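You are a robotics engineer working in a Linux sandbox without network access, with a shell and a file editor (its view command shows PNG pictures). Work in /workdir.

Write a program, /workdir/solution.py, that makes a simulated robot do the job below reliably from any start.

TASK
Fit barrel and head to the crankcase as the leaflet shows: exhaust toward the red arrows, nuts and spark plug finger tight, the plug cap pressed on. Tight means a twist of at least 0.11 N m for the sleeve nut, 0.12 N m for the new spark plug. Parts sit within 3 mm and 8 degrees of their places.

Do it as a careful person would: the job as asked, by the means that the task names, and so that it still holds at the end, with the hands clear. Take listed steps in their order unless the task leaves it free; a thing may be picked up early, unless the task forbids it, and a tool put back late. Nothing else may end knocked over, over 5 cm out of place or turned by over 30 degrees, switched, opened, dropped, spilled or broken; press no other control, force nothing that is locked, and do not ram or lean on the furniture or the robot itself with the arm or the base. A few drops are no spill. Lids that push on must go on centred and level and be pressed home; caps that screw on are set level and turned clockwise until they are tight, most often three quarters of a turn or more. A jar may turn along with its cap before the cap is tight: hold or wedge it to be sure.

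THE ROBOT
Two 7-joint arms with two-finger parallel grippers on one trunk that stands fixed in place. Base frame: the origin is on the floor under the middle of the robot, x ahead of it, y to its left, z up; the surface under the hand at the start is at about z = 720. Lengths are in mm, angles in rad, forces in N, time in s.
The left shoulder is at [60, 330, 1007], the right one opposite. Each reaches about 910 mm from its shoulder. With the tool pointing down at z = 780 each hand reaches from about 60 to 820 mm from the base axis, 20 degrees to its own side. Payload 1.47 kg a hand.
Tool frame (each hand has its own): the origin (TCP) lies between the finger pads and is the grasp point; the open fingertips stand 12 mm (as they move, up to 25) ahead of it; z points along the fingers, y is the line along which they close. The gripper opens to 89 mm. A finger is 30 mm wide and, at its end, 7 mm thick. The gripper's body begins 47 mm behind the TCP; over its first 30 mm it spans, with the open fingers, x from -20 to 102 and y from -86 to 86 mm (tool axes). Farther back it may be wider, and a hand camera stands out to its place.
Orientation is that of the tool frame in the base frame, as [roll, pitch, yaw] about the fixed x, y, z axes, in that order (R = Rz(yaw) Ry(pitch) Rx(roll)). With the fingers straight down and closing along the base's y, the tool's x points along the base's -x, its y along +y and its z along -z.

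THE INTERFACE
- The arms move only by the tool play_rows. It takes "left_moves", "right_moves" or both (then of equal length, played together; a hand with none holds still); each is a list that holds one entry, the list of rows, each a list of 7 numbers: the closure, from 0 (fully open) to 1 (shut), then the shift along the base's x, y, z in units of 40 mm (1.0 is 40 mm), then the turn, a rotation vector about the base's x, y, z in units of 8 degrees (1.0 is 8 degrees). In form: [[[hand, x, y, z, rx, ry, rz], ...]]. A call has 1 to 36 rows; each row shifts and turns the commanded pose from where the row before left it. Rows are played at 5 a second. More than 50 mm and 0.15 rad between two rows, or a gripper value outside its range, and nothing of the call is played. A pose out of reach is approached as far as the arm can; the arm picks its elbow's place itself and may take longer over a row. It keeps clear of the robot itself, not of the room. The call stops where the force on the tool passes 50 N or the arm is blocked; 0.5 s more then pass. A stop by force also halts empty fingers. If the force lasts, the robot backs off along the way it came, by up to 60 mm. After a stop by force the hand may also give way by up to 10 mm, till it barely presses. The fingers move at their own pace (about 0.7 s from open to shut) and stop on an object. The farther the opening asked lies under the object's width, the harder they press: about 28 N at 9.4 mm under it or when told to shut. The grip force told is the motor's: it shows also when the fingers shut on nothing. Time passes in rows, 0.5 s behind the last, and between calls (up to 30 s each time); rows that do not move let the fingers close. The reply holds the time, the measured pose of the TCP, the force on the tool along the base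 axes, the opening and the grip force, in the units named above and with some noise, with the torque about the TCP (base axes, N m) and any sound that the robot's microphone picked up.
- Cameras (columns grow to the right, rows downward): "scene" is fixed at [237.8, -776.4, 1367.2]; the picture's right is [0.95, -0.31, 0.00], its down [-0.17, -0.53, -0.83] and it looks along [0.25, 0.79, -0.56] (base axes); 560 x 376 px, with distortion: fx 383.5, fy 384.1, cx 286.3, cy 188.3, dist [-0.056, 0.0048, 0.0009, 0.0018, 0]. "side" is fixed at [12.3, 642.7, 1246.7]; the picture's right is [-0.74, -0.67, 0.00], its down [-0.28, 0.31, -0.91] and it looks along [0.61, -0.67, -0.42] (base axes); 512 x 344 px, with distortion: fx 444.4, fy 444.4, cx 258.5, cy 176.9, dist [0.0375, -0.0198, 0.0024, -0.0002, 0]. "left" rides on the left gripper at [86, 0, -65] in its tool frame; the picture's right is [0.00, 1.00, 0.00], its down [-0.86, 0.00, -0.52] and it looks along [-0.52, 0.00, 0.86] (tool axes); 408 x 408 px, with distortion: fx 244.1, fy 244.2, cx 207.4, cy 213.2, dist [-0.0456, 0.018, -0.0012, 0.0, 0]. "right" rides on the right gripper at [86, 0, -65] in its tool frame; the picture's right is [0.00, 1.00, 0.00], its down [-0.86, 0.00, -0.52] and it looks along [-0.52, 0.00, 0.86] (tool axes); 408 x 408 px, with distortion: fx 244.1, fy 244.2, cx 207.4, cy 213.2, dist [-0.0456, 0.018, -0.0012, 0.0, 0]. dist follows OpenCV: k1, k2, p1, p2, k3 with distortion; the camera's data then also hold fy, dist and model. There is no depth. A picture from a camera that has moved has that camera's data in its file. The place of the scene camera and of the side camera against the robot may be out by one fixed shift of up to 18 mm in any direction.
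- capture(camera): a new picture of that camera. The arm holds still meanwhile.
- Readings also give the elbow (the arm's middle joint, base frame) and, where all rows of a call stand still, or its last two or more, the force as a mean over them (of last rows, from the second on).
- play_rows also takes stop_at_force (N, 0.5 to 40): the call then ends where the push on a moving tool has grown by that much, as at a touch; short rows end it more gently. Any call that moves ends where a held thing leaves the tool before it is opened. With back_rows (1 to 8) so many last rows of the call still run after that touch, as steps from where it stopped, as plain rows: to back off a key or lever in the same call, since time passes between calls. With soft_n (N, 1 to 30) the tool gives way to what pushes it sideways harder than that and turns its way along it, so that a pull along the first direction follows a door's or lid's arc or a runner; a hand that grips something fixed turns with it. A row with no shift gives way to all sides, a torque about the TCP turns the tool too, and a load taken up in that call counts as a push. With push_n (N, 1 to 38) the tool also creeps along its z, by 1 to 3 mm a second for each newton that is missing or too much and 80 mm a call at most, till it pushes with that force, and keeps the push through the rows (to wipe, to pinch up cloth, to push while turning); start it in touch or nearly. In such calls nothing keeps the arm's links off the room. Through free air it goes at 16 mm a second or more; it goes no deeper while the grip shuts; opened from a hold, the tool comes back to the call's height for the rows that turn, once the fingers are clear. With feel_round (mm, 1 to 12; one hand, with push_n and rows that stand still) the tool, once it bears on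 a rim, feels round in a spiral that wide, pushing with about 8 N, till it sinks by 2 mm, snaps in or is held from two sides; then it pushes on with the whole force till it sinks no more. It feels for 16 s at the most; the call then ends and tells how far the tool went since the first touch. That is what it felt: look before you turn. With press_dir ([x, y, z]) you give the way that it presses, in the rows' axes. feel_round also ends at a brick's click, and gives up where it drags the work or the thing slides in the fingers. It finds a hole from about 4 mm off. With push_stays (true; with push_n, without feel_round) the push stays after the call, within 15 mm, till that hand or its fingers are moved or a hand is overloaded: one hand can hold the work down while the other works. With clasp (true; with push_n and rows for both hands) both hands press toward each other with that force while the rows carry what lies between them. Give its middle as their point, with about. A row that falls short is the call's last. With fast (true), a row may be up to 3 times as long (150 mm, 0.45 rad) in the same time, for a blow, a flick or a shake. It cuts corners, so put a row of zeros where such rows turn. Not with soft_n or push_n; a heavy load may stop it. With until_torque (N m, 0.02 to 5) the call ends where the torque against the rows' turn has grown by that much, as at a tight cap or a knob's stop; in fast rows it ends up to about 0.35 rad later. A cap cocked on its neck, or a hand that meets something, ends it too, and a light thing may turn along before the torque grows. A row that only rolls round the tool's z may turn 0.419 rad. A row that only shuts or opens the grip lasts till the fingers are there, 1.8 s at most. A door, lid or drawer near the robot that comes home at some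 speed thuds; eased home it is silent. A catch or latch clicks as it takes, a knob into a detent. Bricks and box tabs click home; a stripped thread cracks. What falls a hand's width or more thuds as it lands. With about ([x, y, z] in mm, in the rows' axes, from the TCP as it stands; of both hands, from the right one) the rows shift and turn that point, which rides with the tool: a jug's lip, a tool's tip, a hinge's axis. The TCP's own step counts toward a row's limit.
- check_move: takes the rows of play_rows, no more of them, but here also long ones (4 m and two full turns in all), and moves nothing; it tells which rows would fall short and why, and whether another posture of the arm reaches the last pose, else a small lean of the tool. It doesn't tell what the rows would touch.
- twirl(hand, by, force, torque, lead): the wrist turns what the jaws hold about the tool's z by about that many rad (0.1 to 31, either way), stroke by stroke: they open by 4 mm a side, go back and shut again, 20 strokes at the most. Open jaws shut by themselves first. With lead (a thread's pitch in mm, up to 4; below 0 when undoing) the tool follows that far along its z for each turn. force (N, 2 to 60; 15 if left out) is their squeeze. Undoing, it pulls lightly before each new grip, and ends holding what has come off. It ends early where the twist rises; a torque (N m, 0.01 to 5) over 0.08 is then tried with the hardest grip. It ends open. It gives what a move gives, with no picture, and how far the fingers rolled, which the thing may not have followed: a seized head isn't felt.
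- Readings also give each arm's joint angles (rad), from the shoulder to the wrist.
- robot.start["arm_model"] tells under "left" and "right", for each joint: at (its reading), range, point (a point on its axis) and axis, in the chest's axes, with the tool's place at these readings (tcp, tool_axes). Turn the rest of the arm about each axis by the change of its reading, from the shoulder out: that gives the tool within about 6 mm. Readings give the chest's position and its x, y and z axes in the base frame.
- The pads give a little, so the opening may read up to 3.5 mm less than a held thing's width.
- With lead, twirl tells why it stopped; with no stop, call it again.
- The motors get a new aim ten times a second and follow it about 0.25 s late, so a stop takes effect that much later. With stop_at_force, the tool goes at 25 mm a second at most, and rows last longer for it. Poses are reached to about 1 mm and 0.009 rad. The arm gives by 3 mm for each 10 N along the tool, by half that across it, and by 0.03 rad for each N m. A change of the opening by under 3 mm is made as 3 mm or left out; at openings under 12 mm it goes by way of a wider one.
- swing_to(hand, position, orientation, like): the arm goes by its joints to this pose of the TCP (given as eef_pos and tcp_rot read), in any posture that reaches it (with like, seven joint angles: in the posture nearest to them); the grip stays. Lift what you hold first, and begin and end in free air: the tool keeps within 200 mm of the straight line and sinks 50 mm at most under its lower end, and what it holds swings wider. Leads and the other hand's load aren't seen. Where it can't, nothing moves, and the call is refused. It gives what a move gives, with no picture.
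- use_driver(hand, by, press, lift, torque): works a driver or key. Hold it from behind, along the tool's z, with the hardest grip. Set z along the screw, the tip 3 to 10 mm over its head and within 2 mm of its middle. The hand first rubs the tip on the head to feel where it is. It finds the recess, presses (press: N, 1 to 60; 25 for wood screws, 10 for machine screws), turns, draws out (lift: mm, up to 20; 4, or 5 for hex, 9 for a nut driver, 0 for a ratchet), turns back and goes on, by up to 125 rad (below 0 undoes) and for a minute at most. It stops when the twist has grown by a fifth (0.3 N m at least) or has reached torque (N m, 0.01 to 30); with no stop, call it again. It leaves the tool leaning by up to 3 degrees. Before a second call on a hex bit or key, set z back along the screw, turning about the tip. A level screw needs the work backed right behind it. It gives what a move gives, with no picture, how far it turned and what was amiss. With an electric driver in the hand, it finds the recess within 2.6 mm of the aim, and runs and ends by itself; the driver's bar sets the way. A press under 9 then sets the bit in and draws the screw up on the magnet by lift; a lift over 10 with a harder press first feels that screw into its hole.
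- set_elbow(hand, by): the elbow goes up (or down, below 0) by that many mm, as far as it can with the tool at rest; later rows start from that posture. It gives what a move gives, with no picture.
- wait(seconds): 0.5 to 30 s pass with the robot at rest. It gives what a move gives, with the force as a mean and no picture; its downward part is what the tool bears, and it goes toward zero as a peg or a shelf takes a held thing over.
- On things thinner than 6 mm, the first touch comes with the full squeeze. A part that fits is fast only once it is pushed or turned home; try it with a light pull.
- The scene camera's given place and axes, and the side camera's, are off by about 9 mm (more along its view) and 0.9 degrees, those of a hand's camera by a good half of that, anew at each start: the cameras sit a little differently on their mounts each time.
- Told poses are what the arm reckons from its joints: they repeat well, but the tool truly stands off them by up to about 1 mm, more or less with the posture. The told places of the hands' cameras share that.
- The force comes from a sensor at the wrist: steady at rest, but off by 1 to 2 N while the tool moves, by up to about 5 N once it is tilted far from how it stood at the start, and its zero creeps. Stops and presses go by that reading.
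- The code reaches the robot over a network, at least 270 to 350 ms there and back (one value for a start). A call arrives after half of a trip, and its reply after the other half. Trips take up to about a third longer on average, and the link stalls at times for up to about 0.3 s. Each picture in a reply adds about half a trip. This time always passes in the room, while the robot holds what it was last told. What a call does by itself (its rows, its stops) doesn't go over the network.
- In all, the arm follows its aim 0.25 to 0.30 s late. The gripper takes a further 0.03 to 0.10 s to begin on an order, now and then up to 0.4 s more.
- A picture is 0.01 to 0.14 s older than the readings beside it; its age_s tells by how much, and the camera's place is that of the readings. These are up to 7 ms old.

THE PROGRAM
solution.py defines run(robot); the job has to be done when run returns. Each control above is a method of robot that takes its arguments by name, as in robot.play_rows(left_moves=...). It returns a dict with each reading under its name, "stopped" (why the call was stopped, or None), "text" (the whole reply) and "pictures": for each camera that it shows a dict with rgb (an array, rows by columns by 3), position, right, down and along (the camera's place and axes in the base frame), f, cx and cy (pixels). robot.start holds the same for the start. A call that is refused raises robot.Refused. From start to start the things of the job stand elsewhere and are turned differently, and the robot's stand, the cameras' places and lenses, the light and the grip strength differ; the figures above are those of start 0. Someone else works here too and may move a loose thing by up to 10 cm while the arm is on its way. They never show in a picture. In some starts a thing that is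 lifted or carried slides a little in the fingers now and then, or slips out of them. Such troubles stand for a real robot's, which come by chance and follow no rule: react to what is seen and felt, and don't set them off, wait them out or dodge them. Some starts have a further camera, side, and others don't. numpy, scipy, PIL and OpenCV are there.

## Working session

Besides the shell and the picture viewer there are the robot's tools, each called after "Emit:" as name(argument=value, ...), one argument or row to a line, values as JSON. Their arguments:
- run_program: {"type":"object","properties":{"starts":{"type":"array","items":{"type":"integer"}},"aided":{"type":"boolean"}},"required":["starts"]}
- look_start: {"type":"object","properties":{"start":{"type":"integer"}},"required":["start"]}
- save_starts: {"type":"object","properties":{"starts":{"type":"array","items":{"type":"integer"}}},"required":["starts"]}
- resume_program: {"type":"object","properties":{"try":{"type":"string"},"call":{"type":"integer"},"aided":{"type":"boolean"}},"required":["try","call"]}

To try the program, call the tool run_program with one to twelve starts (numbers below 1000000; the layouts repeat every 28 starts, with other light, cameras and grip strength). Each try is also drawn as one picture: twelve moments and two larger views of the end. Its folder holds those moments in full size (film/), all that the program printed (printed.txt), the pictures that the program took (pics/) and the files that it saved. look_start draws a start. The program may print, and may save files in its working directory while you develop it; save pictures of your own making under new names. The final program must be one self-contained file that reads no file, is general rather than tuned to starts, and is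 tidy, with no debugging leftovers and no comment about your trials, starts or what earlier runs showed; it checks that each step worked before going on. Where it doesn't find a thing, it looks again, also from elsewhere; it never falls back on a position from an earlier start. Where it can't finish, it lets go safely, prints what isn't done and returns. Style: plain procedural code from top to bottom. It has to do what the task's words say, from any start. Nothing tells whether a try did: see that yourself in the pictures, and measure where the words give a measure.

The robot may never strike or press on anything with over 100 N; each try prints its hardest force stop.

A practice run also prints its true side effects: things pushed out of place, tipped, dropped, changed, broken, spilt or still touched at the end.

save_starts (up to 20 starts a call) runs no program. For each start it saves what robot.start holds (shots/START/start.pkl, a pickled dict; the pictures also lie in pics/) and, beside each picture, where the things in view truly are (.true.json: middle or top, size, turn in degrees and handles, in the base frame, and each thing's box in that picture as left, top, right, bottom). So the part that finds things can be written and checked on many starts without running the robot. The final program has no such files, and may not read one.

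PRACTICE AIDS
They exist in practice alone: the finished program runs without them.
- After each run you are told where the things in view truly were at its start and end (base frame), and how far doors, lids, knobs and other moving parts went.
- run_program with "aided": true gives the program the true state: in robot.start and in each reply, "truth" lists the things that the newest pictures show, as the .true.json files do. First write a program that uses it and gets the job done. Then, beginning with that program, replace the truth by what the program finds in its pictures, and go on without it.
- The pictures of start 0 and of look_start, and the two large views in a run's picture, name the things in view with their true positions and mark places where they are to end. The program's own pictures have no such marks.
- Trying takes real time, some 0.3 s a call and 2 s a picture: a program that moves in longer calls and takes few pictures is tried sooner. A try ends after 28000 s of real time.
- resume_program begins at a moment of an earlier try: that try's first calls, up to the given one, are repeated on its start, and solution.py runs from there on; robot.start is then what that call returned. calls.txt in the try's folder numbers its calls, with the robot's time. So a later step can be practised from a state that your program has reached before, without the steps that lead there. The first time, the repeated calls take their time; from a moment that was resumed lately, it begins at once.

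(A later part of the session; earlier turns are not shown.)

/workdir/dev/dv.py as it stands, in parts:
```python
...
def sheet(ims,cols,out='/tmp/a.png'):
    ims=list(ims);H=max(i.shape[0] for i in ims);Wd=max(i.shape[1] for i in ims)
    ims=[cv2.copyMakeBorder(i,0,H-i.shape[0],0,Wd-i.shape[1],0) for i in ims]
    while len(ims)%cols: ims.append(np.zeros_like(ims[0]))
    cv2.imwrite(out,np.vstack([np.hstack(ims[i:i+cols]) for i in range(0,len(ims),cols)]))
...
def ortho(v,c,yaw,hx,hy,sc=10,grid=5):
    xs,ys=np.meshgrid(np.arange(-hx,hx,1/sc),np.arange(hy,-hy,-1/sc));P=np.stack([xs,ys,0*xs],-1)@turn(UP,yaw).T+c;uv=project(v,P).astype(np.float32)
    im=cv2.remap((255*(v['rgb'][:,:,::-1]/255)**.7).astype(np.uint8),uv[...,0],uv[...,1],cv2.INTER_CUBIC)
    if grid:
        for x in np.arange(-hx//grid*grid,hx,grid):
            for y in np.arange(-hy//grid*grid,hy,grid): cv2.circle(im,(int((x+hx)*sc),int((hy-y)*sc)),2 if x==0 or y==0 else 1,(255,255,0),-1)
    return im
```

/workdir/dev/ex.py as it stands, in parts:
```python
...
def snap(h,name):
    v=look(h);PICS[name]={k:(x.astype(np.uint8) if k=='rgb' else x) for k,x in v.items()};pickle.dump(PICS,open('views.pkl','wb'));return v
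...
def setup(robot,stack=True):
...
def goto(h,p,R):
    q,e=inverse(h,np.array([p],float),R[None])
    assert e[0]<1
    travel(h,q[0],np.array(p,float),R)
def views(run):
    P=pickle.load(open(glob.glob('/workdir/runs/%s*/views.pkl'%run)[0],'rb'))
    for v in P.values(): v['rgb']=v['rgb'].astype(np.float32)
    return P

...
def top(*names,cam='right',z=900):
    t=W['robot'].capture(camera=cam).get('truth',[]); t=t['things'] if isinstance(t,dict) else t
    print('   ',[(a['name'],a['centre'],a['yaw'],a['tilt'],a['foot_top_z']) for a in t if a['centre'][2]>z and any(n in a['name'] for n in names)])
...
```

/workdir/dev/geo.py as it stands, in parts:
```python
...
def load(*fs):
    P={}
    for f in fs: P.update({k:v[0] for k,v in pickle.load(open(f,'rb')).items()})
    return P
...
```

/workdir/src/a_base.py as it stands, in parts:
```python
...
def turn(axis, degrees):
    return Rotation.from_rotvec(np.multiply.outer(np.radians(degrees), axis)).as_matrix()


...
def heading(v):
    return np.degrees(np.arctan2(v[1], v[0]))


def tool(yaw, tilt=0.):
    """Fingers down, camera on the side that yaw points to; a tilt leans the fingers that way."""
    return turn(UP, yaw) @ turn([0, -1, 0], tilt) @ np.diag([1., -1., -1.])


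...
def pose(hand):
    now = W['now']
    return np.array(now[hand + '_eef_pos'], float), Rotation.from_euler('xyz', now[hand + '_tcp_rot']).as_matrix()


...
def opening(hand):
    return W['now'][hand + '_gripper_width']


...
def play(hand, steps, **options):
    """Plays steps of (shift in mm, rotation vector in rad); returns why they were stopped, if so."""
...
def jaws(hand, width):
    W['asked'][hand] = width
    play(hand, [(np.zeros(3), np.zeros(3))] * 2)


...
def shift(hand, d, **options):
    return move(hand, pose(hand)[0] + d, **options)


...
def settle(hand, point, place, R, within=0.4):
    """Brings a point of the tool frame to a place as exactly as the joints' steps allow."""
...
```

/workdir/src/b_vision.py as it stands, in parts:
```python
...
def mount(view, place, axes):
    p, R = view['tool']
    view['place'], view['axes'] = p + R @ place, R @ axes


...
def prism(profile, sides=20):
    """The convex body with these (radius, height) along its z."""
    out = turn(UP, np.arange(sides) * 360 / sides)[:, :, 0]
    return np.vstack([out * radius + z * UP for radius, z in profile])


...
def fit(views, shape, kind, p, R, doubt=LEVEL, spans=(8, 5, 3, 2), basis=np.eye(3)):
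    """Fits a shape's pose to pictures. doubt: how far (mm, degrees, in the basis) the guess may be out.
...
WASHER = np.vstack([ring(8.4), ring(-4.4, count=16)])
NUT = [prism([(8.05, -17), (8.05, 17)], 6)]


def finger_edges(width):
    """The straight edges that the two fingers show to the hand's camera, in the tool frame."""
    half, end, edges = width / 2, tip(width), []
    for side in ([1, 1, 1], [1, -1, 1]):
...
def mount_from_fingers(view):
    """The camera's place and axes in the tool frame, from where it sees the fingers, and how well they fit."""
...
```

View /tmp/a.png

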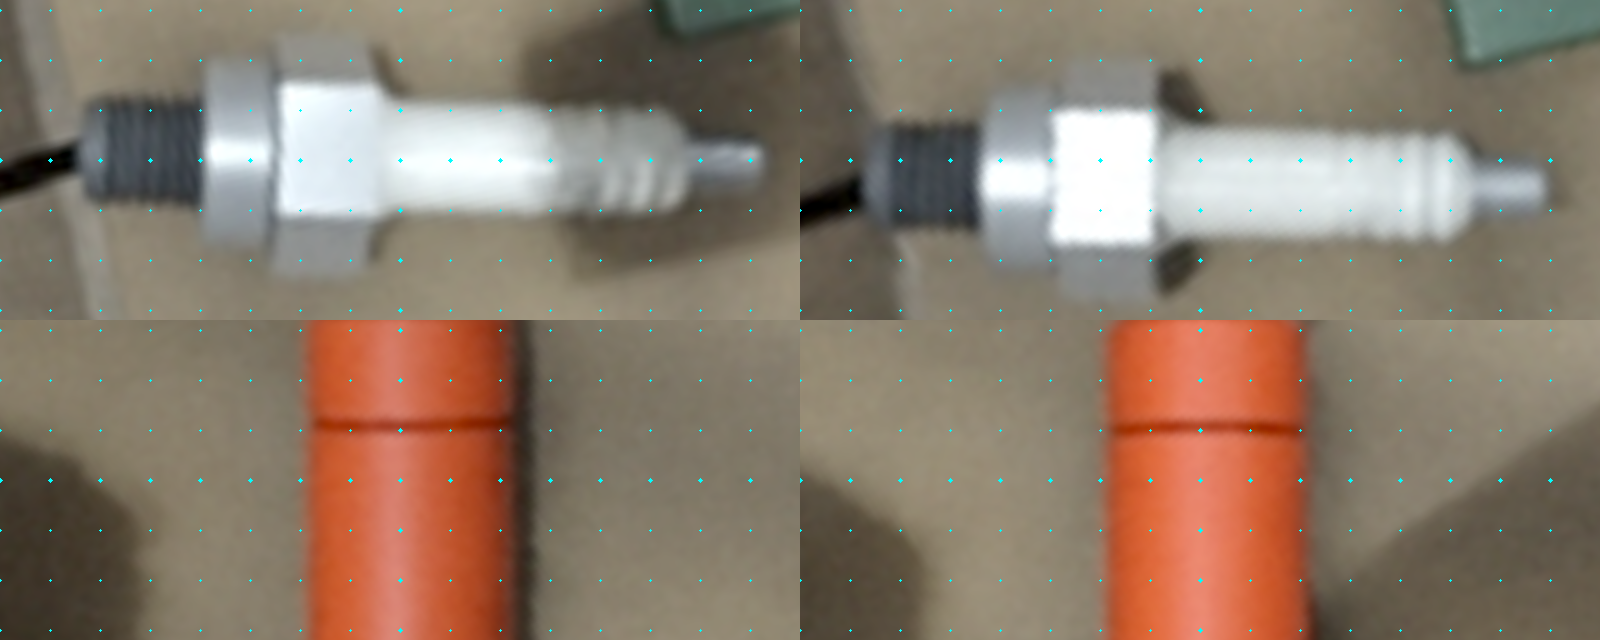

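```bash
cd /workdir; cat > /tmp/t.py <<'E'
exec(open('/workdir/dev/ex.py').read())
P=views('015_start0');M=pickle.load(open('/workdir/dev/mount0.pkl','rb'));M['left']=mount_from_fingers(P['left f88'])[:2];M['right']=mount_from_fingers(P['right c3'])[:2];pickle.dump(M,open('/workdir/dev/mount0.pkl','wb'))
P=views('019')
for k in P:
    if k!='tight': mount(P[k],*M['left'])
sheet([ortho(P[k],np.array([646,70,742.5]),166.5,40,14) for k in('plug1','plug2')]+[ortho(P[k],np.array([418,40,742.]),17,40,14) for k in('cap0','cap1')],2)
E
python /tmp/t.py
```

```text
(no output)
```

View /tmp/a.png

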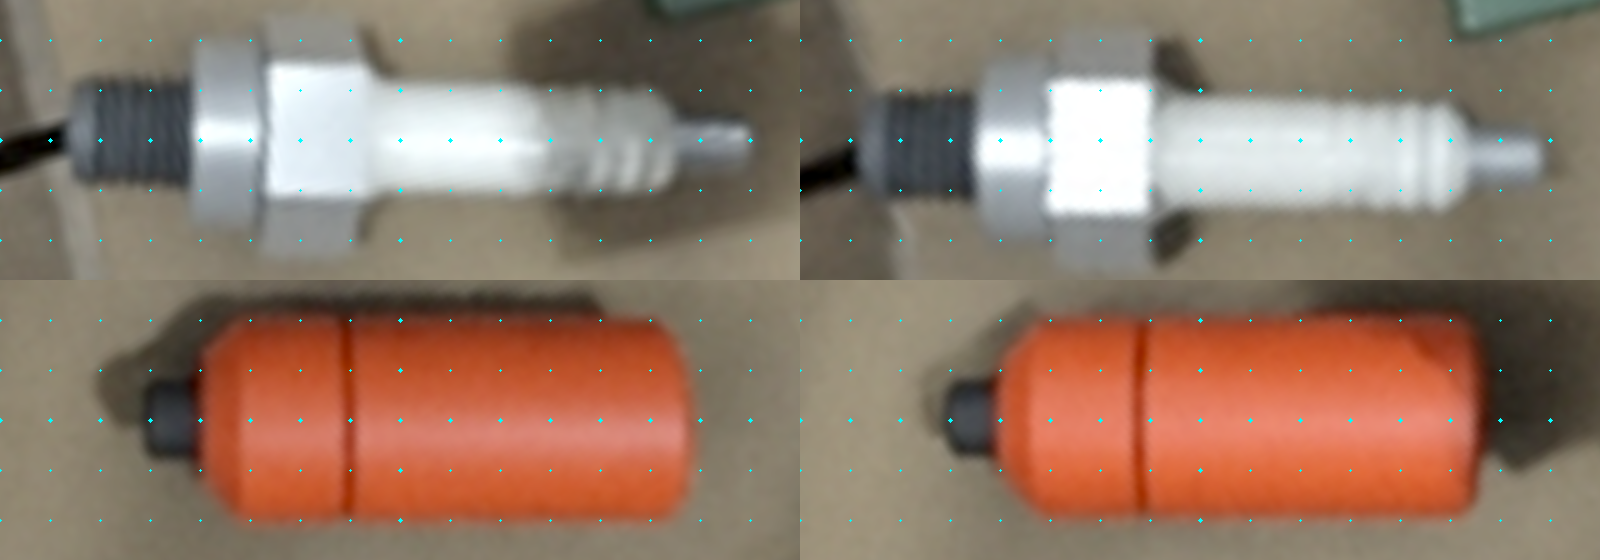

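```bash
cd /workdir; cat >> src/b_vision.py <<'E'
E
python - <<'E'
s=open('/workdir/src/b_vision.py').read()
s=s.replace("NUT = [prism([(8.05, -17), (8.05, 17)], 6)]\n","""NUT = [prism([(8.05, -17), (8.05, 17)], 6)]
PLUG = [prism([(5.2, -33.5), (5.3, -21.8)]), prism([(9.2, -21.8), (9.2, -14.8)]),
        prism([(12.1, -14.8), (12.1, -4.8)], 6), prism([(5.7, -4.8), (5.4, 24), (3.5, 26.3)]),
        prism([(2.4, 26), (2.4, 33.5)])]
CAP = [prism([(10, -26), (10, 17), (6.5, 21)])]
""")
open('/workdir/src/b_vision.py','w').write(s)
E
cat > solution.py <<'E'
exec(open('/workdir/dev/ex.py').read())
def ft(h,c):
    r=W['now'];F=np.array(r.get(h+'_mean force',r[h+'_contact_force']));T=np.array(r[h+'_wrist_torque'])+np.cross(pose(h)[0]-c,F)/1000
    return 't%.0f F%s Tz%.2f w%.1f yaw%.1f %s %s'%(r['clock'],F.round(1),T[2],opening(h),heading(pose(h)[1][:,0]),(r['stopped'] or '')[:60],[l for l in r['text'].split('\n') if 'sound' in l or 'hear' in l or 'crack' in l])
def arc(h,c,deg,dz,per,**o):
    n=int(np.ceil(abs(np.radians(deg))/per));p=pose(h)[0]
    if per<.2: o['about']=(c-p).tolist()
    return play(h,[(np.zeros(3),np.zeros(3))]+[(UP*dz/n,UP*np.radians(deg)/n)]*n,**o)
def run(robot):
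    setup(robot);h='right'
    inh,Rin,C=pickle.load(open('/workdir/runs/017_start0/state.pkl','rb'))
    shift(h,[0,0,2]);jaws(h,26);p,R=pose(h);shift(h,-25*R[:,2]+[0,0,25])
    N=C+[27,-27,0];N[2]=943;t0=time.time()
    for tilt,stroke,count,per in ((25,120,6,.148),(0,240,8,.415)):
        R=tool(30+stroke/2,tilt);gp=np.array([-tilt*.3,0,tip(14)-8]);jaws(h,24)
        goto(h,N+[0,0,35]-R@gp,R);v=snap(h,'top%d'%tilt)
        best=max((fit([v],NUT,'brass',N+[0,0,dz],turn(UP,a),(2,2,5,0,0,30)) for a in (0,20,40) for dz in(-2,0)),key=lambda f:f[2]);print(best[0],heading(best[1][:,0]),best[2])
        N=best[0];a=heading(best[1][:,0]);y0=30+stroke/2;a=y0+(a-y0+30)%60-30;R=tool(a,tilt)
        settle(h,gp,N+[0,0,17-3],R)
        for k in range(count):
            W['asked'][h]=0;dz=1.25*stroke/360
            st=arc(h,N,-stroke,-dz,per,until_torque=.2);print('turn',ft(h,N))
            if st: break
            N[2]-=dz;W['asked'][h]=24;arc(h,N,stroke,0,per);print('  back',ft(h,N),pose(h)[0]+pose(h)[1]@gp)
        top('nut','crank',z=800);print(time.time()-t0)
        if not st: shift(h,[0,0,25])
    for k in range(14):
        arc(h,N,-4,0,.415);print(ft(h,N))
    jaws(h,24);print(ft(h,N));top('nut')
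E
```

```text
(no output)
```

Emit:
resume_program(
  try="017_start0",
  call=234,
  aided=true,
)

```text
start 0: the program ran to its end; ended at 464 s after 60 calls; force stops 0; side effects: none; picture: runs/020_start0/film.png
truly, at the start (base frame, mm): base gasket middle [613.0, 160.0, 745.0], turned -90.0 degrees; cylinder barrel middle [404.0, 154.0, 773.0], turned -66.0 degrees; head gasket middle [613.0, 275.0, 745.0], turned -90.0 degrees; finned head middle [493.0, 290.0, 751.0], turned -90.0 degrees; washer middle [613.0, -185.0, 743.0], turned -90.0 degrees; washer middle [613.0, -235.0, 743.0], turned -90.0 degrees; washer middle [613.0, -285.0, 743.0], turned -90.0 degrees; washer middle [613.0, -335.0, 743.0], turned -90.0 degrees; sleeve nut middle [389.0, -192.0, 739.0], turned -153.0 degrees; sleeve nut middle [516.0, -165.0, 739.0], turned -55.0 degrees; sleeve nut middle [528.0, -404.0, 739.0], turned 65.0 degrees; sleeve nut middle [641.0, -124.0, 739.0], turned -85.0 degrees; new spark plug middle [646.0, 70.0, 742.0], turned 164.0 degrees; plug cap middle [419.0, 38.0, 742.0], turned -164.0 degrees; crankcase middle [543.0, -25.0, 835.0], turned -90.0 degrees
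truly, at the end (base frame, mm): base gasket middle [544.0, -25.0, 829.0], turned -90.0 degrees; cylinder barrel middle [531.0, -25.0, 860.0], turned -90.0 degrees; finned head middle [544.0, -25.0, 922.0], turned -90.0 degrees; washer middle [571.0, -52.0, 918.0], turned -92.0 degrees; washer middle [613.0, -235.0, 743.0], turned -90.0 degrees; washer middle [613.0, -285.0, 743.0], turned -90.0 degrees; washer middle [613.0, -335.0, 743.0], turned -90.0 degrees; sleeve nut middle [389.0, -192.0, 739.0], turned -135.0 degrees; sleeve nut middle [570.0, -52.0, 936.0], turned 93.0 degrees; sleeve nut middle [528.0, -404.0, 739.0], turned 51.0 degrees; sleeve nut middle [641.0, -124.0, 739.0], turned -71.0 degrees; new spark plug middle [646.0, 70.0, 742.0], turned 165.0 degrees; plug cap middle [419.0, 40.0, 742.0], turned 107.0 degrees; crankcase middle [543.0, -25.0, 835.0], turned -90.0 degrees; engine board middle [513.0, -25.0, 734.0], turned -90.0 degrees; leaflet middle [785.0, 177.0, 995.0], turned -91.0 degrees
 [569.08 -56.09 956.31]
turn t371 F[-4.8 -0.6  1.8] Tz-0.01 w14.1 yaw-31.1  []
  back t375 F[-0.5  0.3  0.5] Tz-0.04 w24.3 yaw89.4  [] [570.87 -57.37 956.21]
turn t380 F[-0.1  3.8  0.8] Tz-0.02 w14.1 yaw-30.7  []
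  back t384 F[-0.5  0.6  0.1] Tz-0.03 w24.3 yaw89.5  [] [570.13 -60.25 956.31]
turn t389 F[-1.   3.9  1. ] Tz-0.00 w14.1 yaw-31.1  []
  back t394 F[-0.6  0.1  0. ] Tz-0.05 w24.3 yaw89.4  [] [569.62 -62.29 955.61]
    [('sleeve nut', [570.0, -52.0, 941.0], 119.0, 0, [924.0, 958.0]), ('crankcase', [543.0, -25.0, 835.0], -90.0, 0, [732.0, 938.0])]
184.21628594398499
[570.57 -52.39 940.17] 29.443818045180468 0.8767123287671232
turn t404 F[-1.3  1.5  2.3] Tz-0.02 w14.1 yaw-90.7  []
  back t407 F[-0.2  0.   0.3] Tz-0.00 w24.3 yaw149.6  [] [570.96 -52.86 953.37]
turn t411 F[-1.   2.1  0.3] Tz-0.01 w14.1 yaw-90.7  []
  back t414 F[0.2 0.  0. ] Tz0.00 w24.3 yaw149.3  [] [571.14 -53.19 952.77]
turn t418 F[-1.8  1.6  2. ] Tz0.00 w14.1 yaw-90.7  []
  back t421 F[0.  0.4 0.3] Tz-0.01 w24.3 yaw149.5  [] [570.84 -52.49 951.17]
turn t425 F[-1.5  2.3  0.2] Tz-0.01 w14.1 yaw-90.8  []
  back t428 F[ 0.2 -0.2  0.5] Tz0.00 w24.3 yaw149.5  [] [570.38 -52.27 950.07]
turn t432 F[-1.3  2.2  2.2] Tz-0.02 w14.1 yaw-90.7  []
  back t435 F[-0.1  0.   0.3] Tz-0.00 w24.3 yaw149.6  [] [570.24 -52.49 948.57]
turn t439 F[-1.4  1.9  0.2] Tz0.09 w14.1 yaw-90.7  []
  back t442 F[-0.1  0.2  0.2] Tz-0.00 w23.7 yaw149.5  [] [569.94 -52.19 947.67]
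turn t444 F[-0.6  0.4  0.3] Tz-0.03 w14.1 yaw127.5 stopped in row 4 (right hand): the torque grew by the amount []
    [('sleeve nut', [570.0, -52.0, 936.0], 97.0, 0, [919.0, 953.0]), ('crankcase', [543.0, -25.0, 835.0], -90.0, 0, [732.0, 938.0])]
338.67944264411926
t446 F[ 0.6 -0.1  0.5] Tz0.24 w14.4 yaw123.9  []
t447 F[-0.2 -0.5  0.8] Tz0.25 w14.7 yaw119.9  []
t448 F[-0.1  0.   0.1] Tz0.28 w15.2 yaw115.9  []
t449 F[0.1 0.1 0.5] Tz0.20 w15.2 yaw111.8  []
t451 F[-0.1 -0.1  0.3] Tz0.20 w15.7 yaw107.8  []
t452 F[-0.1  0.1  0. ] Tz0.16 w16.0 yaw103.6  []
t453 F[-0.6 -0.2  0.3] Tz0.15 w16.0 yaw99.6  []
t454 F[-0.3 -0.8  0.5] Tz0.13 w16.0 yaw95.6  []
t456 F[-0.1 -0.3  0.3] Tz0.11 w16.0 yaw91.7  []
t457 F[ 0.3 -0.1  0.3] Tz0.07 w16.0 yaw87.6  []
t458 F[ 0.1 -0.2  0.7] Tz0.03 w16.0 yaw83.7  []
t459 F[-0.4 -0.3  0.8] Tz-0.01 w15.7 yaw79.4  []
t461 F[ 0.  -0.1  0.3] Tz-0.05 w15.2 yaw75.3  []
t462 F[0.1 0.1 0.2] Tz-0.07 w14.7 yaw71.4  []
t463 F[-0.1 -0.   0.2] Tz-0.01 w24.0 yaw71.4  []
    [('sleeve nut', [570.0, -52.0, 936.0], 93.0, 0, [919.0, 953.0])]
```

```bash
cd /workdir/runs; for d in 016_* 017* 018* 019* 020*; do echo $d $(stat -c '%y' $d/pics/*.png | sort | sed -n '1p;$p' | cut -c12-19) $(stat -c '%y' $d/views.pkl $d/film.png | cut -c12-19); done; head -8 020_start0/printed.txt; nproc; uptime
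```

```text
016_start12 00:00:00 00:00:00 05:20:42 00:00:00
016_start19 00:00:00 00:00:00 05:20:43 00:00:00
016_start2 00:00:00 00:00:00 05:20:42 00:00:00
016_start8 00:00:00 00:00:00 05:20:39 00:00:00
017_start0 00:00:00 00:00:00 05:26:15 00:00:00
018_start0 00:00:00 00:00:00 05:36:40 00:00:00
019_start0 00:00:00 00:00:00 05:47:00 00:00:00
020_start0 00:00:00 00:00:00 05:53:40 00:00:00
[569.91 -52.29 942.25] 29.097659894413045 0.7894736842105263
turn t345 F[0.1 2.4 0.9] Tz-0.02 w14.1 yaw-31.0  []
  back t349 F[-0.4 -0.1  0.8] Tz-0.03 w23.7 yaw89.1  [] [569.83 -53.13 956.31]
turn t354 F[-2.7  2.4  1.1] Tz-0.02 w14.1 yaw-31.0  []
  back t358 F[-0.5  0.5  0.7] Tz-0.04 w23.7 yaw89.0  [] [570.25 -55.57 956.21]
turn t362 F[-1.   0.5  0.9] Tz-0.04 w14.1 yaw-30.9  []
  back t366 F[-0.6  0.4  0.5] Tz-0.04 w24.3 yaw89.5  [] [569.08 -56.09 956.31]
turn t371 F[-4.8 -0.6  1.8] Tz-0.01 w14.1 yaw-31.1  []
2
 05:58:31 up  1:41,  0 users,  load average: 0.04, 0.01, 0.00
```

```bash
cd /workdir; ls runs/012_start0 | head; python - <<'E'
import pickle,numpy as np,glob
s=pickle.load(open('/workdir/shots/0/start.pkl','rb'));print(s['arm_model']['left']['range'],s['arm_model']['right']['range'][6])
P=np.array([[pickle.load(open(f,'rb'))[h+'_eef_pos'] for h in('left','right')] for f in glob.glob('/workdir/shots/*/start.pkl')]);print(P.min(0),P.max(0))
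E
sed -n 60,134p dev/lib.py; cat dev/base.py | head -60; cat runs/012_start0/printed.txt | cut -c1-220 | head -40
```

```text
calls.txt
film
film.png
pics
pics.pkl
printed.txt
solution.py
[[-3.05433, 3.05433], [-2.02458, 2.05949], [-3.05433, 3.05433], [-0.05236, 3.15905], [-3.05433, 3.05433], [-1.65806, 3.10669], [-3.05433, 3.05433]] [-3.05433, 3.05433]
[[ 340.2   58.4 1057.5]
 [ 325.9 -661.5 1037.2]] [[ 445.7  483.7 1166.8]
 [ 462.5   75.6 1162.8]]
    print('  |',' / '.join(l for l in S['r']['text'].split('\n') if not l.startswith(('left_','right_','clock','chest','left joints','right joints'))))
def truth(*names):
    r=S['robot'].capture(camera='scene')
    t=r.get('truth',[]); t=t['things'] if isinstance(t,dict) else t
    for a in t:
        if any(n in a['name'] for n in names): print('   TRUE',a['name'],a['centre'],a['yaw'],a['tilt'],a['foot_top_z'])
def fit(pics,M,x0,off,spans=(8,5,3,2,2),dof=(0,1,2,3,4,5),prior=None):
    x=np.array(x0,float);dof=list(dof)
    for span in spans:
        E=[]
        for pic in pics:
            F=np.sqrt(pic['rgb'].astype(np.float32).mean(2))
            e,n,g=find_edges(F,pic,*xf(x,M),off,span)
            E.append((pic,e,n,g>0.3*np.percentile(g,70)+1e-6))
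        def res(y):
            z=x.copy();z[dof]=y;P=xf(z,M)[0]
            return np.concatenate([((project(pic,P,off)-e)*n).sum(1)[ok] for pic,e,n,ok in E])
        s=least_squares(res,x[dof],loss='cauchy',f_scale=span/8,x_scale='jac');x[dof]=s.x
    return x,np.median(np.abs(s.fun)),(np.abs(s.fun)<0.5).sum()/len(M)/len(pics)
def holes(r,z=0.): return np.vstack([circle(r,z,c,n=14,out=-1) for c in CORN])
BARREL=np.vstack([rsquare(44.9,44.9,16),circle(23.4,n=40,out=-1),holes(4.3)])

def seg(a,b,N,n):
    t=(np.arange(n)+.5)/n
    return np.c_[np.array(a,float)+t[:,None]*(np.array(b,float)-a),np.tile(N,(n,1))]
def fin(x0,x1,y,z,t=1.4,d=4):
    n=max(2,int((x1-x0)/d))
    return np.vstack([seg([x0+1,y+t,z],[x1-1,y+t,z],[0,1,0],n),seg([x0+1,y-t,z],[x1-1,y-t,z],[0,-1,0],n),[[x0,y,z,-1,0,0],[x1,y,z,1,0,0]]])
def pfit(pics,model,p0,x0,off,spans=(3,2,2,2),dof=(0,1,5)):
    p=np.array(p0,float);x=np.array(x0,float);dof=list(dof)
    for span in spans:
        E=[]
        for pic in pics:
            F=np.sqrt(pic['rgb'].astype(np.float32).mean(2))
            e,n,g=find_edges(F,pic,*xf(x,model(p)),off,span)
            E.append((pic,e,n,g>0.3*np.percentile(g,70)+1e-6))
        def res(y):
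            z=x.copy();z[dof]=y[:len(dof)];P=xf(z,model(y[len(dof):]))[0]
            return np.concatenate([((project(pic,P,off)-e)*n).sum(1)[ok] for pic,e,n,ok in E]+[0.05*(y[len(dof):]-p0)])
        s=least_squares(res,np.r_[x[dof],p],loss='cauchy',f_scale=span/8,x_scale='jac');x[dof]=s.x[:len(dof)];p=s.x[len(dof):]
    return x,p,np.median(np.abs(s.fun))

def head_model():
    o=[]
    for s in(1,-1):
        for y in(0,7.96,-7.96): o+=[fin(*sorted([s*22,s*43.7]),y,27.6,1.2)[:-2],[[s*43.7,y,27.6,s,0,0]]]
        o+=[fin(-19.8,19.8,s*15.9,27.6,1.2),fin(34,43.7,s*15.9,27.6,1.2),fin(-43.7,-34,s*15.9,27.6,1.2),fin(-14.2,14.2,s*23.8,27.6,1.2),fin(-15.2,15.2,s*32.8,24.4,1.2),fin(-38,38,s*40.85,24.4,1.2,6)]
    return np.vstack(o+[circle(13.7,37.2,n=40),circle(7.15,37.2,n=30,out=-1)])
HEAD=head_model()
BOSS=np.vstack([circle(13.7,37.2,n=40),circle(7.15,37.2,n=30,out=-1)])
def bundle(pics,M,x0,off0,spans=(4,3,2,2),dof=(0,1,2,5)):
    x=np.array(x0,float);off=np.array(off0,float);dof=list(dof)
    for span in spans:
        E=[]
        for pic in pics:
            F=np.sqrt(pic['rgb'].astype(np.float32).mean(2))
            e,n,g=find_edges(F,pic,*xf(x,M),off,span)
            E.append((pic,e,n,g>0.3*np.percentile(g,70)+1e-6))
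        def res(y):
            z=x.copy();z[dof]=y[6:];P=xf(z,M)[0]
            return np.concatenate([((project(pic,P,y[:6])-e)*n).sum(1)[ok] for pic,e,n,ok in E]+[y[:3]/10,y[3:6]/0.02])
        s=least_squares(res,np.r_[off,x[dof]],loss='cauchy',f_scale=span/6,x_scale='jac');off=s.x[:6];x[dof]=s.x[6:]
    return x,off,np.median(np.abs(s.fun))
def euler(R): return [float(v) for v in Rot.from_matrix(R).as_euler('xyz')]
def swing(h,p,R,like=None):
    kw={} if like is None else {'like':[float(v) for v in like]}
    r=S['r']=S['robot'].swing_to(hand=h,position=[float(v) for v in p],orientation=euler(R),**kw)
    S['cmd'][h]=(np.array(p,float),R) if not r['stopped'] else pose(h)
    return r
def draw(pic,P,off,out=None,sc=3,im=None,col=(0,0,255)):
    if im is None: im=cv2.resize(pic['rgb'][:,:,::-1],None,fx=sc,fy=sc,interpolation=cv2.INTER_CUBIC)
    for u,v in (project(pic,P,off)+.5)*sc-.5:
        if abs(u)<1e4 and abs(v)<1e4: cv2.circle(im,(int(round(u)),int(round(v))),1,col,-1)
    if out: cv2.imwrite(out,im)
    return im
import os, sys, time, pickle, json
import numpy as np, cv2
from scipy.spatial.transform import Rotation as Rot

S = {}
def rot(axis, deg):
    return Rot.from_euler(axis, deg, degrees=True).as_matrix()
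DOWN = np.diag([-1., 1., -1.])
def tool(yaw=0., tilt=0.):
    """yaw about base z; tilt>0: fingers lean forward (camera side goes down), tilt<0 camera side goes up"""
    return rot('z', yaw) @ rot('y', -tilt) @ DOWN
def pose(h):
    r = S['r']
    return np.array(r[h + '_eef_pos'], float), Rot.from_euler('xyz', r[h + '_tcp_rot']).as_matrix()
def keep(r):
    S['r'] = r
    return r
def rows_to(h, p, R, g, step=40., ang=0.14, p0=None, R0=None):
    if p0 is None: p0, R0 = pose(h)
    d = np.array(p, float) - p0
    w = Rot.from_matrix(R @ R0.T).as_rotvec()
    n = int(max(1, np.ceil(np.linalg.norm(d) / step), np.ceil(np.linalg.norm(w) / ang)))
    return [[g, *(d / n / 40), *(np.degrees(w) / n / 8)] for _ in range(n)]
def move(h, p, R, g=0., step=40., **kw):
    rows = rows_to(h, p, R, g, step)
    while rows:
        r = keep(S['robot'].play_rows(**{h + '_moves': [rows[:36]]}, **kw))
        rows = rows[36:]
        if r['stopped']: print('stopped', r['stopped']); break
    return r
def snap(cam, name):
    r = S["robot"].capture(camera=cam)
    pic = r['pictures'][cam]
    S.setdefault('pics', {})[name] = (pic, {k: v for k, v in S["r"].items() if k != "pictures"})
    return pic
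def look_pose(target, dist, R):
    """TCP so that the hand camera looks at target from dist"""
    along = R @ np.array([-0.517, 0, 0.856])
    c = np.array(target, float) - along * dist
    return c - R @ np.array([86., 0, -65])
def swing(h, p, R, like=None):
    kw = {} if like is None else {'like': [float(v) for v in like]}
    try:
        r = keep(S['robot'].swing_to(hand=h, position=[float(v) for v in p], orientation=[float(v) for v in Rot.from_matrix(R).as_euler('xyz')], **kw))
        if r['stopped']: print('swing stopped', r['stopped'])
    except S['robot'].Refused as e:
        print('refused', e)
    return S['r']
def grip(h, g, n=4):
    return keep(S['robot'].play_rows(**{h + '_moves': [[[g, 0, 0, 0, 0, 0, 0]] * n]}))
[2.674, -1.834, -0.417, 2.019, -1.213, 2.71, -3.067]
[1.042, -0.571, -0.623, 2.213, -0.325, 1.419, 0.553] clock: 220.2
left_eef_pos: [400.9, 299.0, 1080.0]
left_tcp_rot: [3.14, 0.0, 0.003]
left_contact_force: [0.2, 0.2, 0.0]
left_wrist_torque: [-0.02, 0.04, -0.01]
left_gripper_width: 88.8
left_grip_force: 0.0
left_joint angles: [0.937, -0.602, -0.613, 2.142, -0.33, 1.515, 0.435]
left_elbow: [7.0, 453.1, 1273.1]
right_eef_pos: [400.3, -250.2, 1050.0]
right_tcp_rot: [3.14, 0.002, -0.003]
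right_contact_force: [0.1, 0.3, 0.6]
right_wrist_torque: [-0.06, -0.01, 0.0]
right_gripper_width: 88.8
right_grip_force: 0.1
right_joint angles: [1.042, -0.571, -0.623, 2.213, -0.325, 1.419, 0.553]
right_elbow: [25.1, -451.0, 1276.1]
chest position: [-0.0, -0.1, 1006.9]
chest axes: [[1.0, 0.0, -0.0001], [0.0, 1.0, 0.0], [0.0001, 0.0, 1.0]]
 222.7 [526.6, -34.0, 1008.1] F [0.4, 0.0, 0.7] T [-0.02, 0.07, 0.0] w 88.8 0.1  {}
 226.0 [533.6, -16.9, 1009.4] F [0.4, 0.0, 0.4] T [-0.01, 0.05, -0.01] w 88.8 0.1  {}
 229.1 [543.2, -26.4, 1010.7] F [0.1, -0.1, 0.1] T [0.01, 0.0, 0.0] w 88.8 0.0  {}
 234.0 [582.0, -37.4, 1053.2] F [0.1, 0.2, 0.6] T [-0.04, 0.0, -0.01] w 88.8 0.0  {}
 237.3 [546.1, -41.1, 999.5] F [0.0, 0.1, 0.4] T [-0.02, -0.02, 0.0] w 88.8 0.2  {}
 240.4 [540.8, -24.2, 1010.7] F [0.0, 0.3, 0.3] T [-0.04, -0.01, -0.01] w 88.8 0.0  {}
 245.2 [493.2, -19.7, 990.1] F [-0.1, 0.0, 1.2] T [-0.05, 0.06, -0.01] w 88.8 0.2  {}
 255.4 [461.9, -203.9, 786.7] F [-0.2, 0.5, 1.9] T [-0.19, 0.17, -0.08] w 88.8 0.1  {}
```

```bash
cd /workdir/runs; for r in 005 006 007 008 009 011; do echo "#### $r"; cat ${r}_start0/solution.py | cut -c1-260; cut -c1-170 ${r}_start0/printed.txt | grep -v '^left_\|^right_\|^chest' | head -22; done | head -230
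```

```text
#### 005
import os, sys, time, pickle, json
import numpy as np, cv2
from scipy.spatial.transform import Rotation as Rot

S = {}
def rot(axis, deg):
    return Rot.from_euler(axis, deg, degrees=True).as_matrix()
DOWN = np.diag([-1., 1., -1.])
def tool(yaw=0., tilt=0.):
    """yaw about base z; tilt>0: fingers lean forward (camera side goes down), tilt<0 camera side goes up"""
    return rot('z', yaw) @ rot('y', -tilt) @ DOWN
def pose(h):
    r = S['r']
    return np.array(r[h + '_eef_pos'], float), Rot.from_euler('xyz', r[h + '_tcp_rot']).as_matrix()
def keep(r):
    S['r'] = r
    return r
def rows_to(h, p, R, g, step=40., ang=0.14, p0=None, R0=None):
    if p0 is None: p0, R0 = pose(h)
    d = np.array(p, float) - p0
    w = Rot.from_matrix(R @ R0.T).as_rotvec()
    n = int(max(1, np.ceil(np.linalg.norm(d) / step), np.ceil(np.linalg.norm(w) / ang)))
    return [[g, *(d / n / 40), *(np.degrees(w) / n / 8)] for _ in range(n)]
def move(h, p, R, g=0., step=40., **kw):
    rows = rows_to(h, p, R, g, step)
    while rows:
        r = keep(S['robot'].play_rows(**{h + '_moves': [rows[:36]]}, **kw))
        rows = rows[36:]
        if r['stopped']: print('stopped', r['stopped']); break
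    return r
def snap(cam, name):
    r = S["robot"].capture(camera=cam)
    pic = r['pictures'][cam]
    S.setdefault('pics', {})[name] = (pic, {k: v for k, v in S["r"].items() if k != "pictures"})
    return pic
def look_pose(target, dist, R):
    """TCP so that the hand camera looks at target from dist"""
    along = R @ np.array([-0.517, 0, 0.856])
    c = np.array(target, float) - along * dist
    return c - R @ np.array([86., 0, -65])
def swing(h, p, R, like=None):
    kw = {} if like is None else {'like': [float(v) for v in like]}
    try:
        r = keep(S['robot'].swing_to(hand=h, position=[float(v) for v in p], orientation=[float(v) for v in Rot.from_matrix(R).as_euler('xyz')], **kw))
        if r['stopped']: print('swing stopped', r['stopped'])
    except S['robot'].Refused as e:
        print('refused', e)
    return S['r']
def grip(h, g, n=4):
    return keep(S['robot'].play_rows(**{h + '_moves': [[[g, 0, 0, 0, 0, 0, 0]] * n]}))

def run(robot):
    S['robot'] = robot; S['r'] = robot.start
    t0=time.time()
    def view(h,name,target,dist,R,sw=False):
        p=look_pose(target,dist,R)
        r=swing(h,p,R) if sw else move(h,p,R)
        print(name,'want',p.round(1),'got',r[h+'_eef_pos'],r[h+'_tcp_rot'],r[h+'_joint angles'],r['clock'],round(time.time()-t0,1))
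        snap(h,name)
    # gripper of the left hand seen by the right
    move('left',[400,100,1000],tool(0,0))
    move('right',[380,-200,1050],tool(45,0))
    view('right','grip_side',[400,100,1060],260,tool(90,59))
    move('left',[400,100,1000],tool(90,0))
    snap('right','grip_open')
    for g in (0.1,0.5,0.8,1.0):
        r=grip('left',g); print(g,r['left_gripper_width'],r['left_grip_force'],r['left_eef_pos'])
        snap('right','grip_%g'%g)
        snap('left','self_%g'%g)
    grip('left',0)
    move('left',[400,300,1050],tool(90,0))
    view('right','cc_side_hi',[543,-25,930],190,tool(90,59))
    view('right','cc_side_lo',[543,-25,830],230,tool(90,59))
    view('right','cc_side_45',[543,-25,870],230,tool(45,45))
    view('right','nut_a',[516,-165,739],170,tool(35,35))
    view('right','nut_b',[389,-192,739],150,tool(110,20))
    move('right',[400,-300,1000],tool(90,0))
    move('left',[450,330,950],tool(10,0))
    view('left','head_side',[493,290,750],200,tool(5,45))
    move('left',[450,330,950],tool(10,0))
    view('left','leaf1',[792,260,1000],200,tool(0,50))
    view('left','leaf2',[792,100,1000],200,tool(0,50))
    view('left','leaf3',[760,120,930],160,tool(0,40))
    move('left',[450,330,950],tool(10,0))
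    move('left',[450,350,950],tool(180,0))
    view('left','bar_side',[404,154,770],230,tool(260,48))
    pickle.dump(S['pics'],open('pics.pkl','wb'))
grip_side want [ 400.   -60.  1099.6] got [396.4, -85.1, 1091.9] [3.047, 0.836, -1.782] [2.36, -2.016, -0.712, 2.335, -1.297, 1.644, -3.063] 6.7 3.5
0.1 80.0 0.2 [399.7, 99.3, 999.5]
0.5 44.0 0.0 [399.8, 99.2, 999.5]
0.8 17.9 0.1 [399.8, 99.3, 999.5]
1.0 0.0 22.3 [399.8, 99.3, 999.5]
cc_side_hi want [ 543.  -115.   969.8] got [397.9, -85.2, 1091.0] [3.037, 0.838, -1.792] [2.356, -2.018, -0.717, 2.332, -1.297, 1.641, -3.061] 27.4 18.3
cc_side_lo want [ 543.  -155.   869.7] got [397.6, -84.8, 1090.0] [3.037, 0.836, -1.791] [2.356, -2.019, -0.719, 2.334, -1.299, 1.641, -3.063] 28.9 19.4
cc_side_45 want [ 460.6 -107.4  940. ] got [461.3, -108.0, 939.8] [-3.135, 0.787, -2.358] [1.843, -1.705, -1.33, 2.644, -1.859, 1.141, -2.529] 31.2 20.9
nut_a want [ 476.9 -192.4  803.9] got [476.3, -192.1, 803.3] [3.133, 0.611, -2.536] [1.637, -1.639, -1.695, 2.637, -2.046, 1.049, -2.522] 33.5 22.6
nut_b want [ 393.7 -204.9  801.5] got [393.9, -205.2, 801.9] [-3.14, 0.349, -1.218] [2.731, -0.508, -2.539, 2.053, -3.049, -0.733, -1.854] 38.3 25.4
head_side want [405.9 282.4 812.8] got [405.5, 281.9, 812.3] [-3.133, 0.789, -3.04] [0.569, -0.225, -0.459, 2.876, -2.532, 0.389, -0.487] 46.0 30.5
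leaf1 want [ 699.5  260.  1054.9] got [699.4, 260.4, 1055.7] [3.135, 0.867, -3.14] [0.737, 0.129, -0.654, 2.077, -0.223, 0.101, -2.805] 51.2 33.6
leaf2 want [ 699.5  100.  1054.9] got [699.7, 100.4, 1054.7] [-3.136, 0.878, -3.133] [1.101, 0.312, -0.806, 1.881, -0.415, 0.236, -2.356] 53.5 35.0
leaf3 want [716.3 120.  987.2] got [716.8, 119.3, 986.6] [-3.14, 0.698, 3.14] [0.792, 0.405, -0.511, 1.808, -0.148, 0.319, -2.635] 55.3 36.3
bar_side want [424.8 272.2 833.8] got [424.3, 272.1, 833.6] [3.141, 0.841, 1.398] [0.103, 0.188, -0.361, 2.367, 0.876, 1.223, 0.548] 67.6 43.4
#### 006
import os, sys, time, pickle, json
import numpy as np, cv2
from scipy.spatial.transform import Rotation as Rot

S = {}
def rot(axis, deg):
    return Rot.from_euler(axis, deg, degrees=True).as_matrix()
DOWN = np.diag([-1., 1., -1.])
def tool(yaw=0., tilt=0.):
    """yaw about base z; tilt>0: fingers lean forward (camera side goes down), tilt<0 camera side goes up"""
    return rot('z', yaw) @ rot('y', -tilt) @ DOWN
def pose(h):
    r = S['r']
    return np.array(r[h + '_eef_pos'], float), Rot.from_euler('xyz', r[h + '_tcp_rot']).as_matrix()
def keep(r):
    S['r'] = r
    return r
def rows_to(h, p, R, g, step=40., ang=0.14, p0=None, R0=None):
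    if p0 is None: p0, R0 = pose(h)
    d = np.array(p, float) - p0
    w = Rot.from_matrix(R @ R0.T).as_rotvec()
    n = int(max(1, np.ceil(np.linalg.norm(d) / step), np.ceil(np.linalg.norm(w) / ang)))
    return [[g, *(d / n / 40), *(np.degrees(w) / n / 8)] for _ in range(n)]
def move(h, p, R, g=0., step=40., **kw):
    rows = rows_to(h, p, R, g, step)
    while rows:
        r = keep(S['robot'].play_rows(**{h + '_moves': [rows[:36]]}, **kw))
        rows = rows[36:]
        if r['stopped']: print('stopped', r['stopped']); break
    return r
def snap(cam, name):
    r = S["robot"].capture(camera=cam)
    pic = r['pictures'][cam]
    S.setdefault('pics', {})[name] = (pic, {k: v for k, v in S["r"].items() if k != "pictures"})
    return pic
def look_pose(target, dist, R):
    """TCP so that the hand camera looks at target from dist"""
    along = R @ np.array([-0.517, 0, 0.856])
    c = np.array(target, float) - along * dist
    return c - R @ np.array([86., 0, -65])
def swing(h, p, R, like=None):
    kw = {} if like is None else {'like': [float(v) for v in like]}
    try:
        r = keep(S['robot'].swing_to(hand=h, position=[float(v) for v in p], orientation=[float(v) for v in Rot.from_matrix(R).as_euler('xyz')], **kw))
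        if r['stopped']: print('swing stopped', r['stopped'])
    except S['robot'].Refused as e:
        print('refused', e)
    return S['r']
def grip(h, g, n=4):
    return keep(S['robot'].play_rows(**{h + '_moves': [[[g, 0, 0, 0, 0, 0, 0]] * n]}))

def run(robot):
    S['robot'] = robot; S['r'] = robot.start
    t0=time.time()
    def view(h,name,target,dist,R,sw=False):
        p=look_pose(target,dist,R)
        r=swing(h,p,R) if sw else move(h,p,R)
        print(name,'want',p.round(1),'got',r[h+'_eef_pos'],r[h+'_tcp_rot'],r[h+'_joint angles'],r['clock'],round(time.time()-t0,1))
        snap(h,name)
    h='left'
    G=[613,217,745]
    move(h,[500,250,1000],tool(90,0))
    view(h,'g90',G,210,tool(90,0))
    view(h,'g90t',G,190,tool(100,-25))
    view(h,'g180',G,210,tool(180,0))
    view(h,'g180t',G,190,tool(180,-31))
    view(h,'g180u',G,190,tool(180,-55))
    view(h,'g270t',G,210,tool(250,-25))
    view(h,'g270',G,210,tool(270,0))
    view(h,'g180b',G,300,tool(180,-20))
    move(h,[520,200,1020],tool(180,-20))
    view(h,'cc_a',[543,-25,938],170,tool(180,-20))
    view(h,'cc_b',[543,-25,938],170,tool(150,-45))
    view(h,'cc_c',[543,-25,930],200,tool(130,-85))
    view(h,'cc_d',[543,-25,900],220,tool(150,-110))
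    move(h,[420,100,1020],tool(150,-30))
    move(h,[520,200,1020],tool(180,-20))
    def step(d,n=1,w=(0,0,0)):
        r=keep(robot.play_rows(left_moves=[[[0,d[0]/40,d[1]/40,d[2]/40,*(np.array(w)/8)]]*n]))
        print('step',d,n,w,r['left_eef_pos'],r['left_tcp_rot'],r['left_contact_force'],r['left_wrist_torque'],r['clock'])
    for i in range(4): step((0,0,0))
    for i in range(6): step((0.3,0,0))
    for i in range(6): step((-0.3,0,0))
    for i in range(3): step((0,1,0))
    for i in range(3): step((0,0,-10))
    for i in range(2): step((0,0,0),4)
    for i in range(3): step((0,0,10),2)
    for i in range(4): step((0,0,0),1,(0,0,0.2))
    for i in range(4): step((0,0,0),1,(0,0,-0.2))
    for i in range(3):
        r=robot.wait(seconds=0.5);print('wait',r['left_eef_pos'],r['left_tcp_rot'],r['left_contact_force'],r['left_wrist_torque'],r['clock'])
    for i in range(3):
        p=snap(h,'rep%d'%i);print(p['position'],p['along'])
    r=robot.check_move(left_moves=[[[0,10,0,0,0,0,0]]]);print(r)
    r=robot.check_move(left_moves=[[[0,1,0,0,0,0,0]]]);print(r)
    r=robot.check_move(left_moves=[[[0,0,0,0,0,0,30]]]);print(r)
    pickle.dump(S['pics'],open('pics.pkl','wb'))
g90 want [613.  194.4 859.8] got [613.4, 193.2, 859.4] [-3.138, -0.001, -1.578] [0.543, 0.464, -0.346, 1.772, 0.192, 0.934, -1.461] 5.3 2.4
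g90t want [607.8 246.7 838.7] got [608.1, 247.1, 839.1] [-3.14, -0.438, -1.391] [0.213, 0.408, -0.215, 1.944, 0.719, 0.841, -1.874] 7.5 4.0
g180 want [635.6 217.  859.8] got [635.1, 217.9, 860.3] [3.14, -0.004, 0.0] [0.677, 0.569, -0.586, 1.682, 0.363, 0.998, -0.038] 11.0 6.0
g180t want [573.2 217.  835. ] got [573.3, 216.3, 835.5] [3.136, -0.534, 0.002] [0.949, 0.281, -0.644, 2.449, 0.312, -0.04, 0.052] 13.1 7.5
g180u want [540. 217. 811.] got [540.3, 217.3, 812.4] [-3.14, -0.953, -0.004] [0.801, 0.538, -0.386, 2.67, 0.321, -0.909, 0.237] 15.2 9.3
g270t want [603.4 190.6 858.5] got [602.3, 190.7, 856.2] [-3.14, -0.442, 1.223] [0.436, 1.101, 0.047, 0.754, 2.649, -1.37, -1.337] 18.6 14.3
g270 want [613.  239.6 859.8] got [614.0, 239.3, 860.3] [-3.14, -0.002, 1.569] [0.045, 1.147, 0.471, 0.625, 2.71, -1.433, -1.255] 21.3 16.2
g180b want [612.3 217.  948.9] got [612.0, 217.2, 949.4] [3.14, -0.349, 0.002] [-0.192, 0.665, 0.777, 1.325, 2.463, -1.049, -2.475] 25.1 18.7
cc_a want [ 517.2  -25.  1014.3] got [518.2, -24.4, 1014.7] [3.141, -0.347, 0.003] [0.522, 0.895, 0.792, 0.726, 2.251, -1.492, -2.122] 29.2 21.4
cc_b want [494.8   2.8 996.3] got [493.8, 1.1, 996.5] [-3.14, -0.788, -0.529] [0.881, 0.101, -0.091, 1.923, 2.651, -0.393, -2.487] 32.5 23.4
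cc_c want [476.   54.9 956.6] got [475.7, 55.2, 954.1] [3.134, -1.485, -0.867] [-0.915, 1.26, 1.306, 2.773, -0.291, -0.983, -1.164] 37.5 26.2
cc_d want [434.4  37.7 883.9] got [435.0, 38.6, 885.5] [0.003, -1.225, 2.621] [-0.429, 1.895, 0.963, 2.407, -1.007, -1.648, -1.463] 40.4 28.1
step (0, 0, 0) 1 (0, 0, 0) [434.2, 60.2, 927.6] [3.138, -1.475, -0.522] [-0.2, -0.2, -0.4] [-0.04, -0.07, 0.02] 44.6
step (0, 0, 0) 1 (0, 0, 0) [434.2, 60.1, 927.6] [3.138, -1.475, -0.522] [-0.1, -0.2, -0.6] [-0.04, -0.1, 0.02] 45.7
step (0, 0, 0) 1 (0, 0, 0) [434.2, 60.1, 927.6] [3.138, -1.475, -0.522] [-0.3, -0.4, -0.5] [-0.04, -0.08, 0.05] 46.7
step (0, 0, 0) 1 (0, 0, 0) [434.2, 60.1, 927.6] [3.138, -1.475, -0.522] [-0.3, -0.6, -0.5] [-0.03, -0.09, 0.08] 47.7
step (0.3, 0, 0) 1 (0, 0, 0) [434.2, 60.1, 927.6] [3.138, -1.475, -0.522] [-0.3, -0.3, -0.3] [-0.02, -0.06, 0.04] 48.8
step (0.3, 0, 0) 1 (0, 0, 0) [434.2, 60.1, 927.6] [3.138, -1.475, -0.522] [-0.4, -0.4, -0.4] [-0.04, -0.07, 0.07] 49.8
step (0.3, 0, 0) 1 (0, 0, 0) [434.2, 60.1, 927.6] [3.138, -1.475, -0.522] [-0.3, -0.3, -0.2] [-0.01, -0.05, 0.03] 50.9
step (0.3, 0, 0) 1 (0, 0, 0) [435.1, 60.1, 927.6] [3.138, -1.475, -0.52] [-0.3, -0.3, -0.5] [-0.03, -0.1, 0.04] 51.9
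step (0.3, 0, 0) 1 (0, 0, 0) [435.0, 60.0, 927.6] [3.138, -1.475, -0.522] [-0.2, -0.4, -0.4] [-0.03, -0.07, 0.05] 52.9
step (0.3, 0, 0) 1 (0, 0, 0) [435.0, 60.0, 927.7] [-3.14, -1.475, -0.527] [-0.2, -0.3, -0.2] [-0.02, -0.05, 0.03] 53.9
#### 007
import os, sys, time, pickle, json
import numpy as np, cv2
from scipy.spatial.transform import Rotation as Rot

S = {}
def rot(axis, deg):
```

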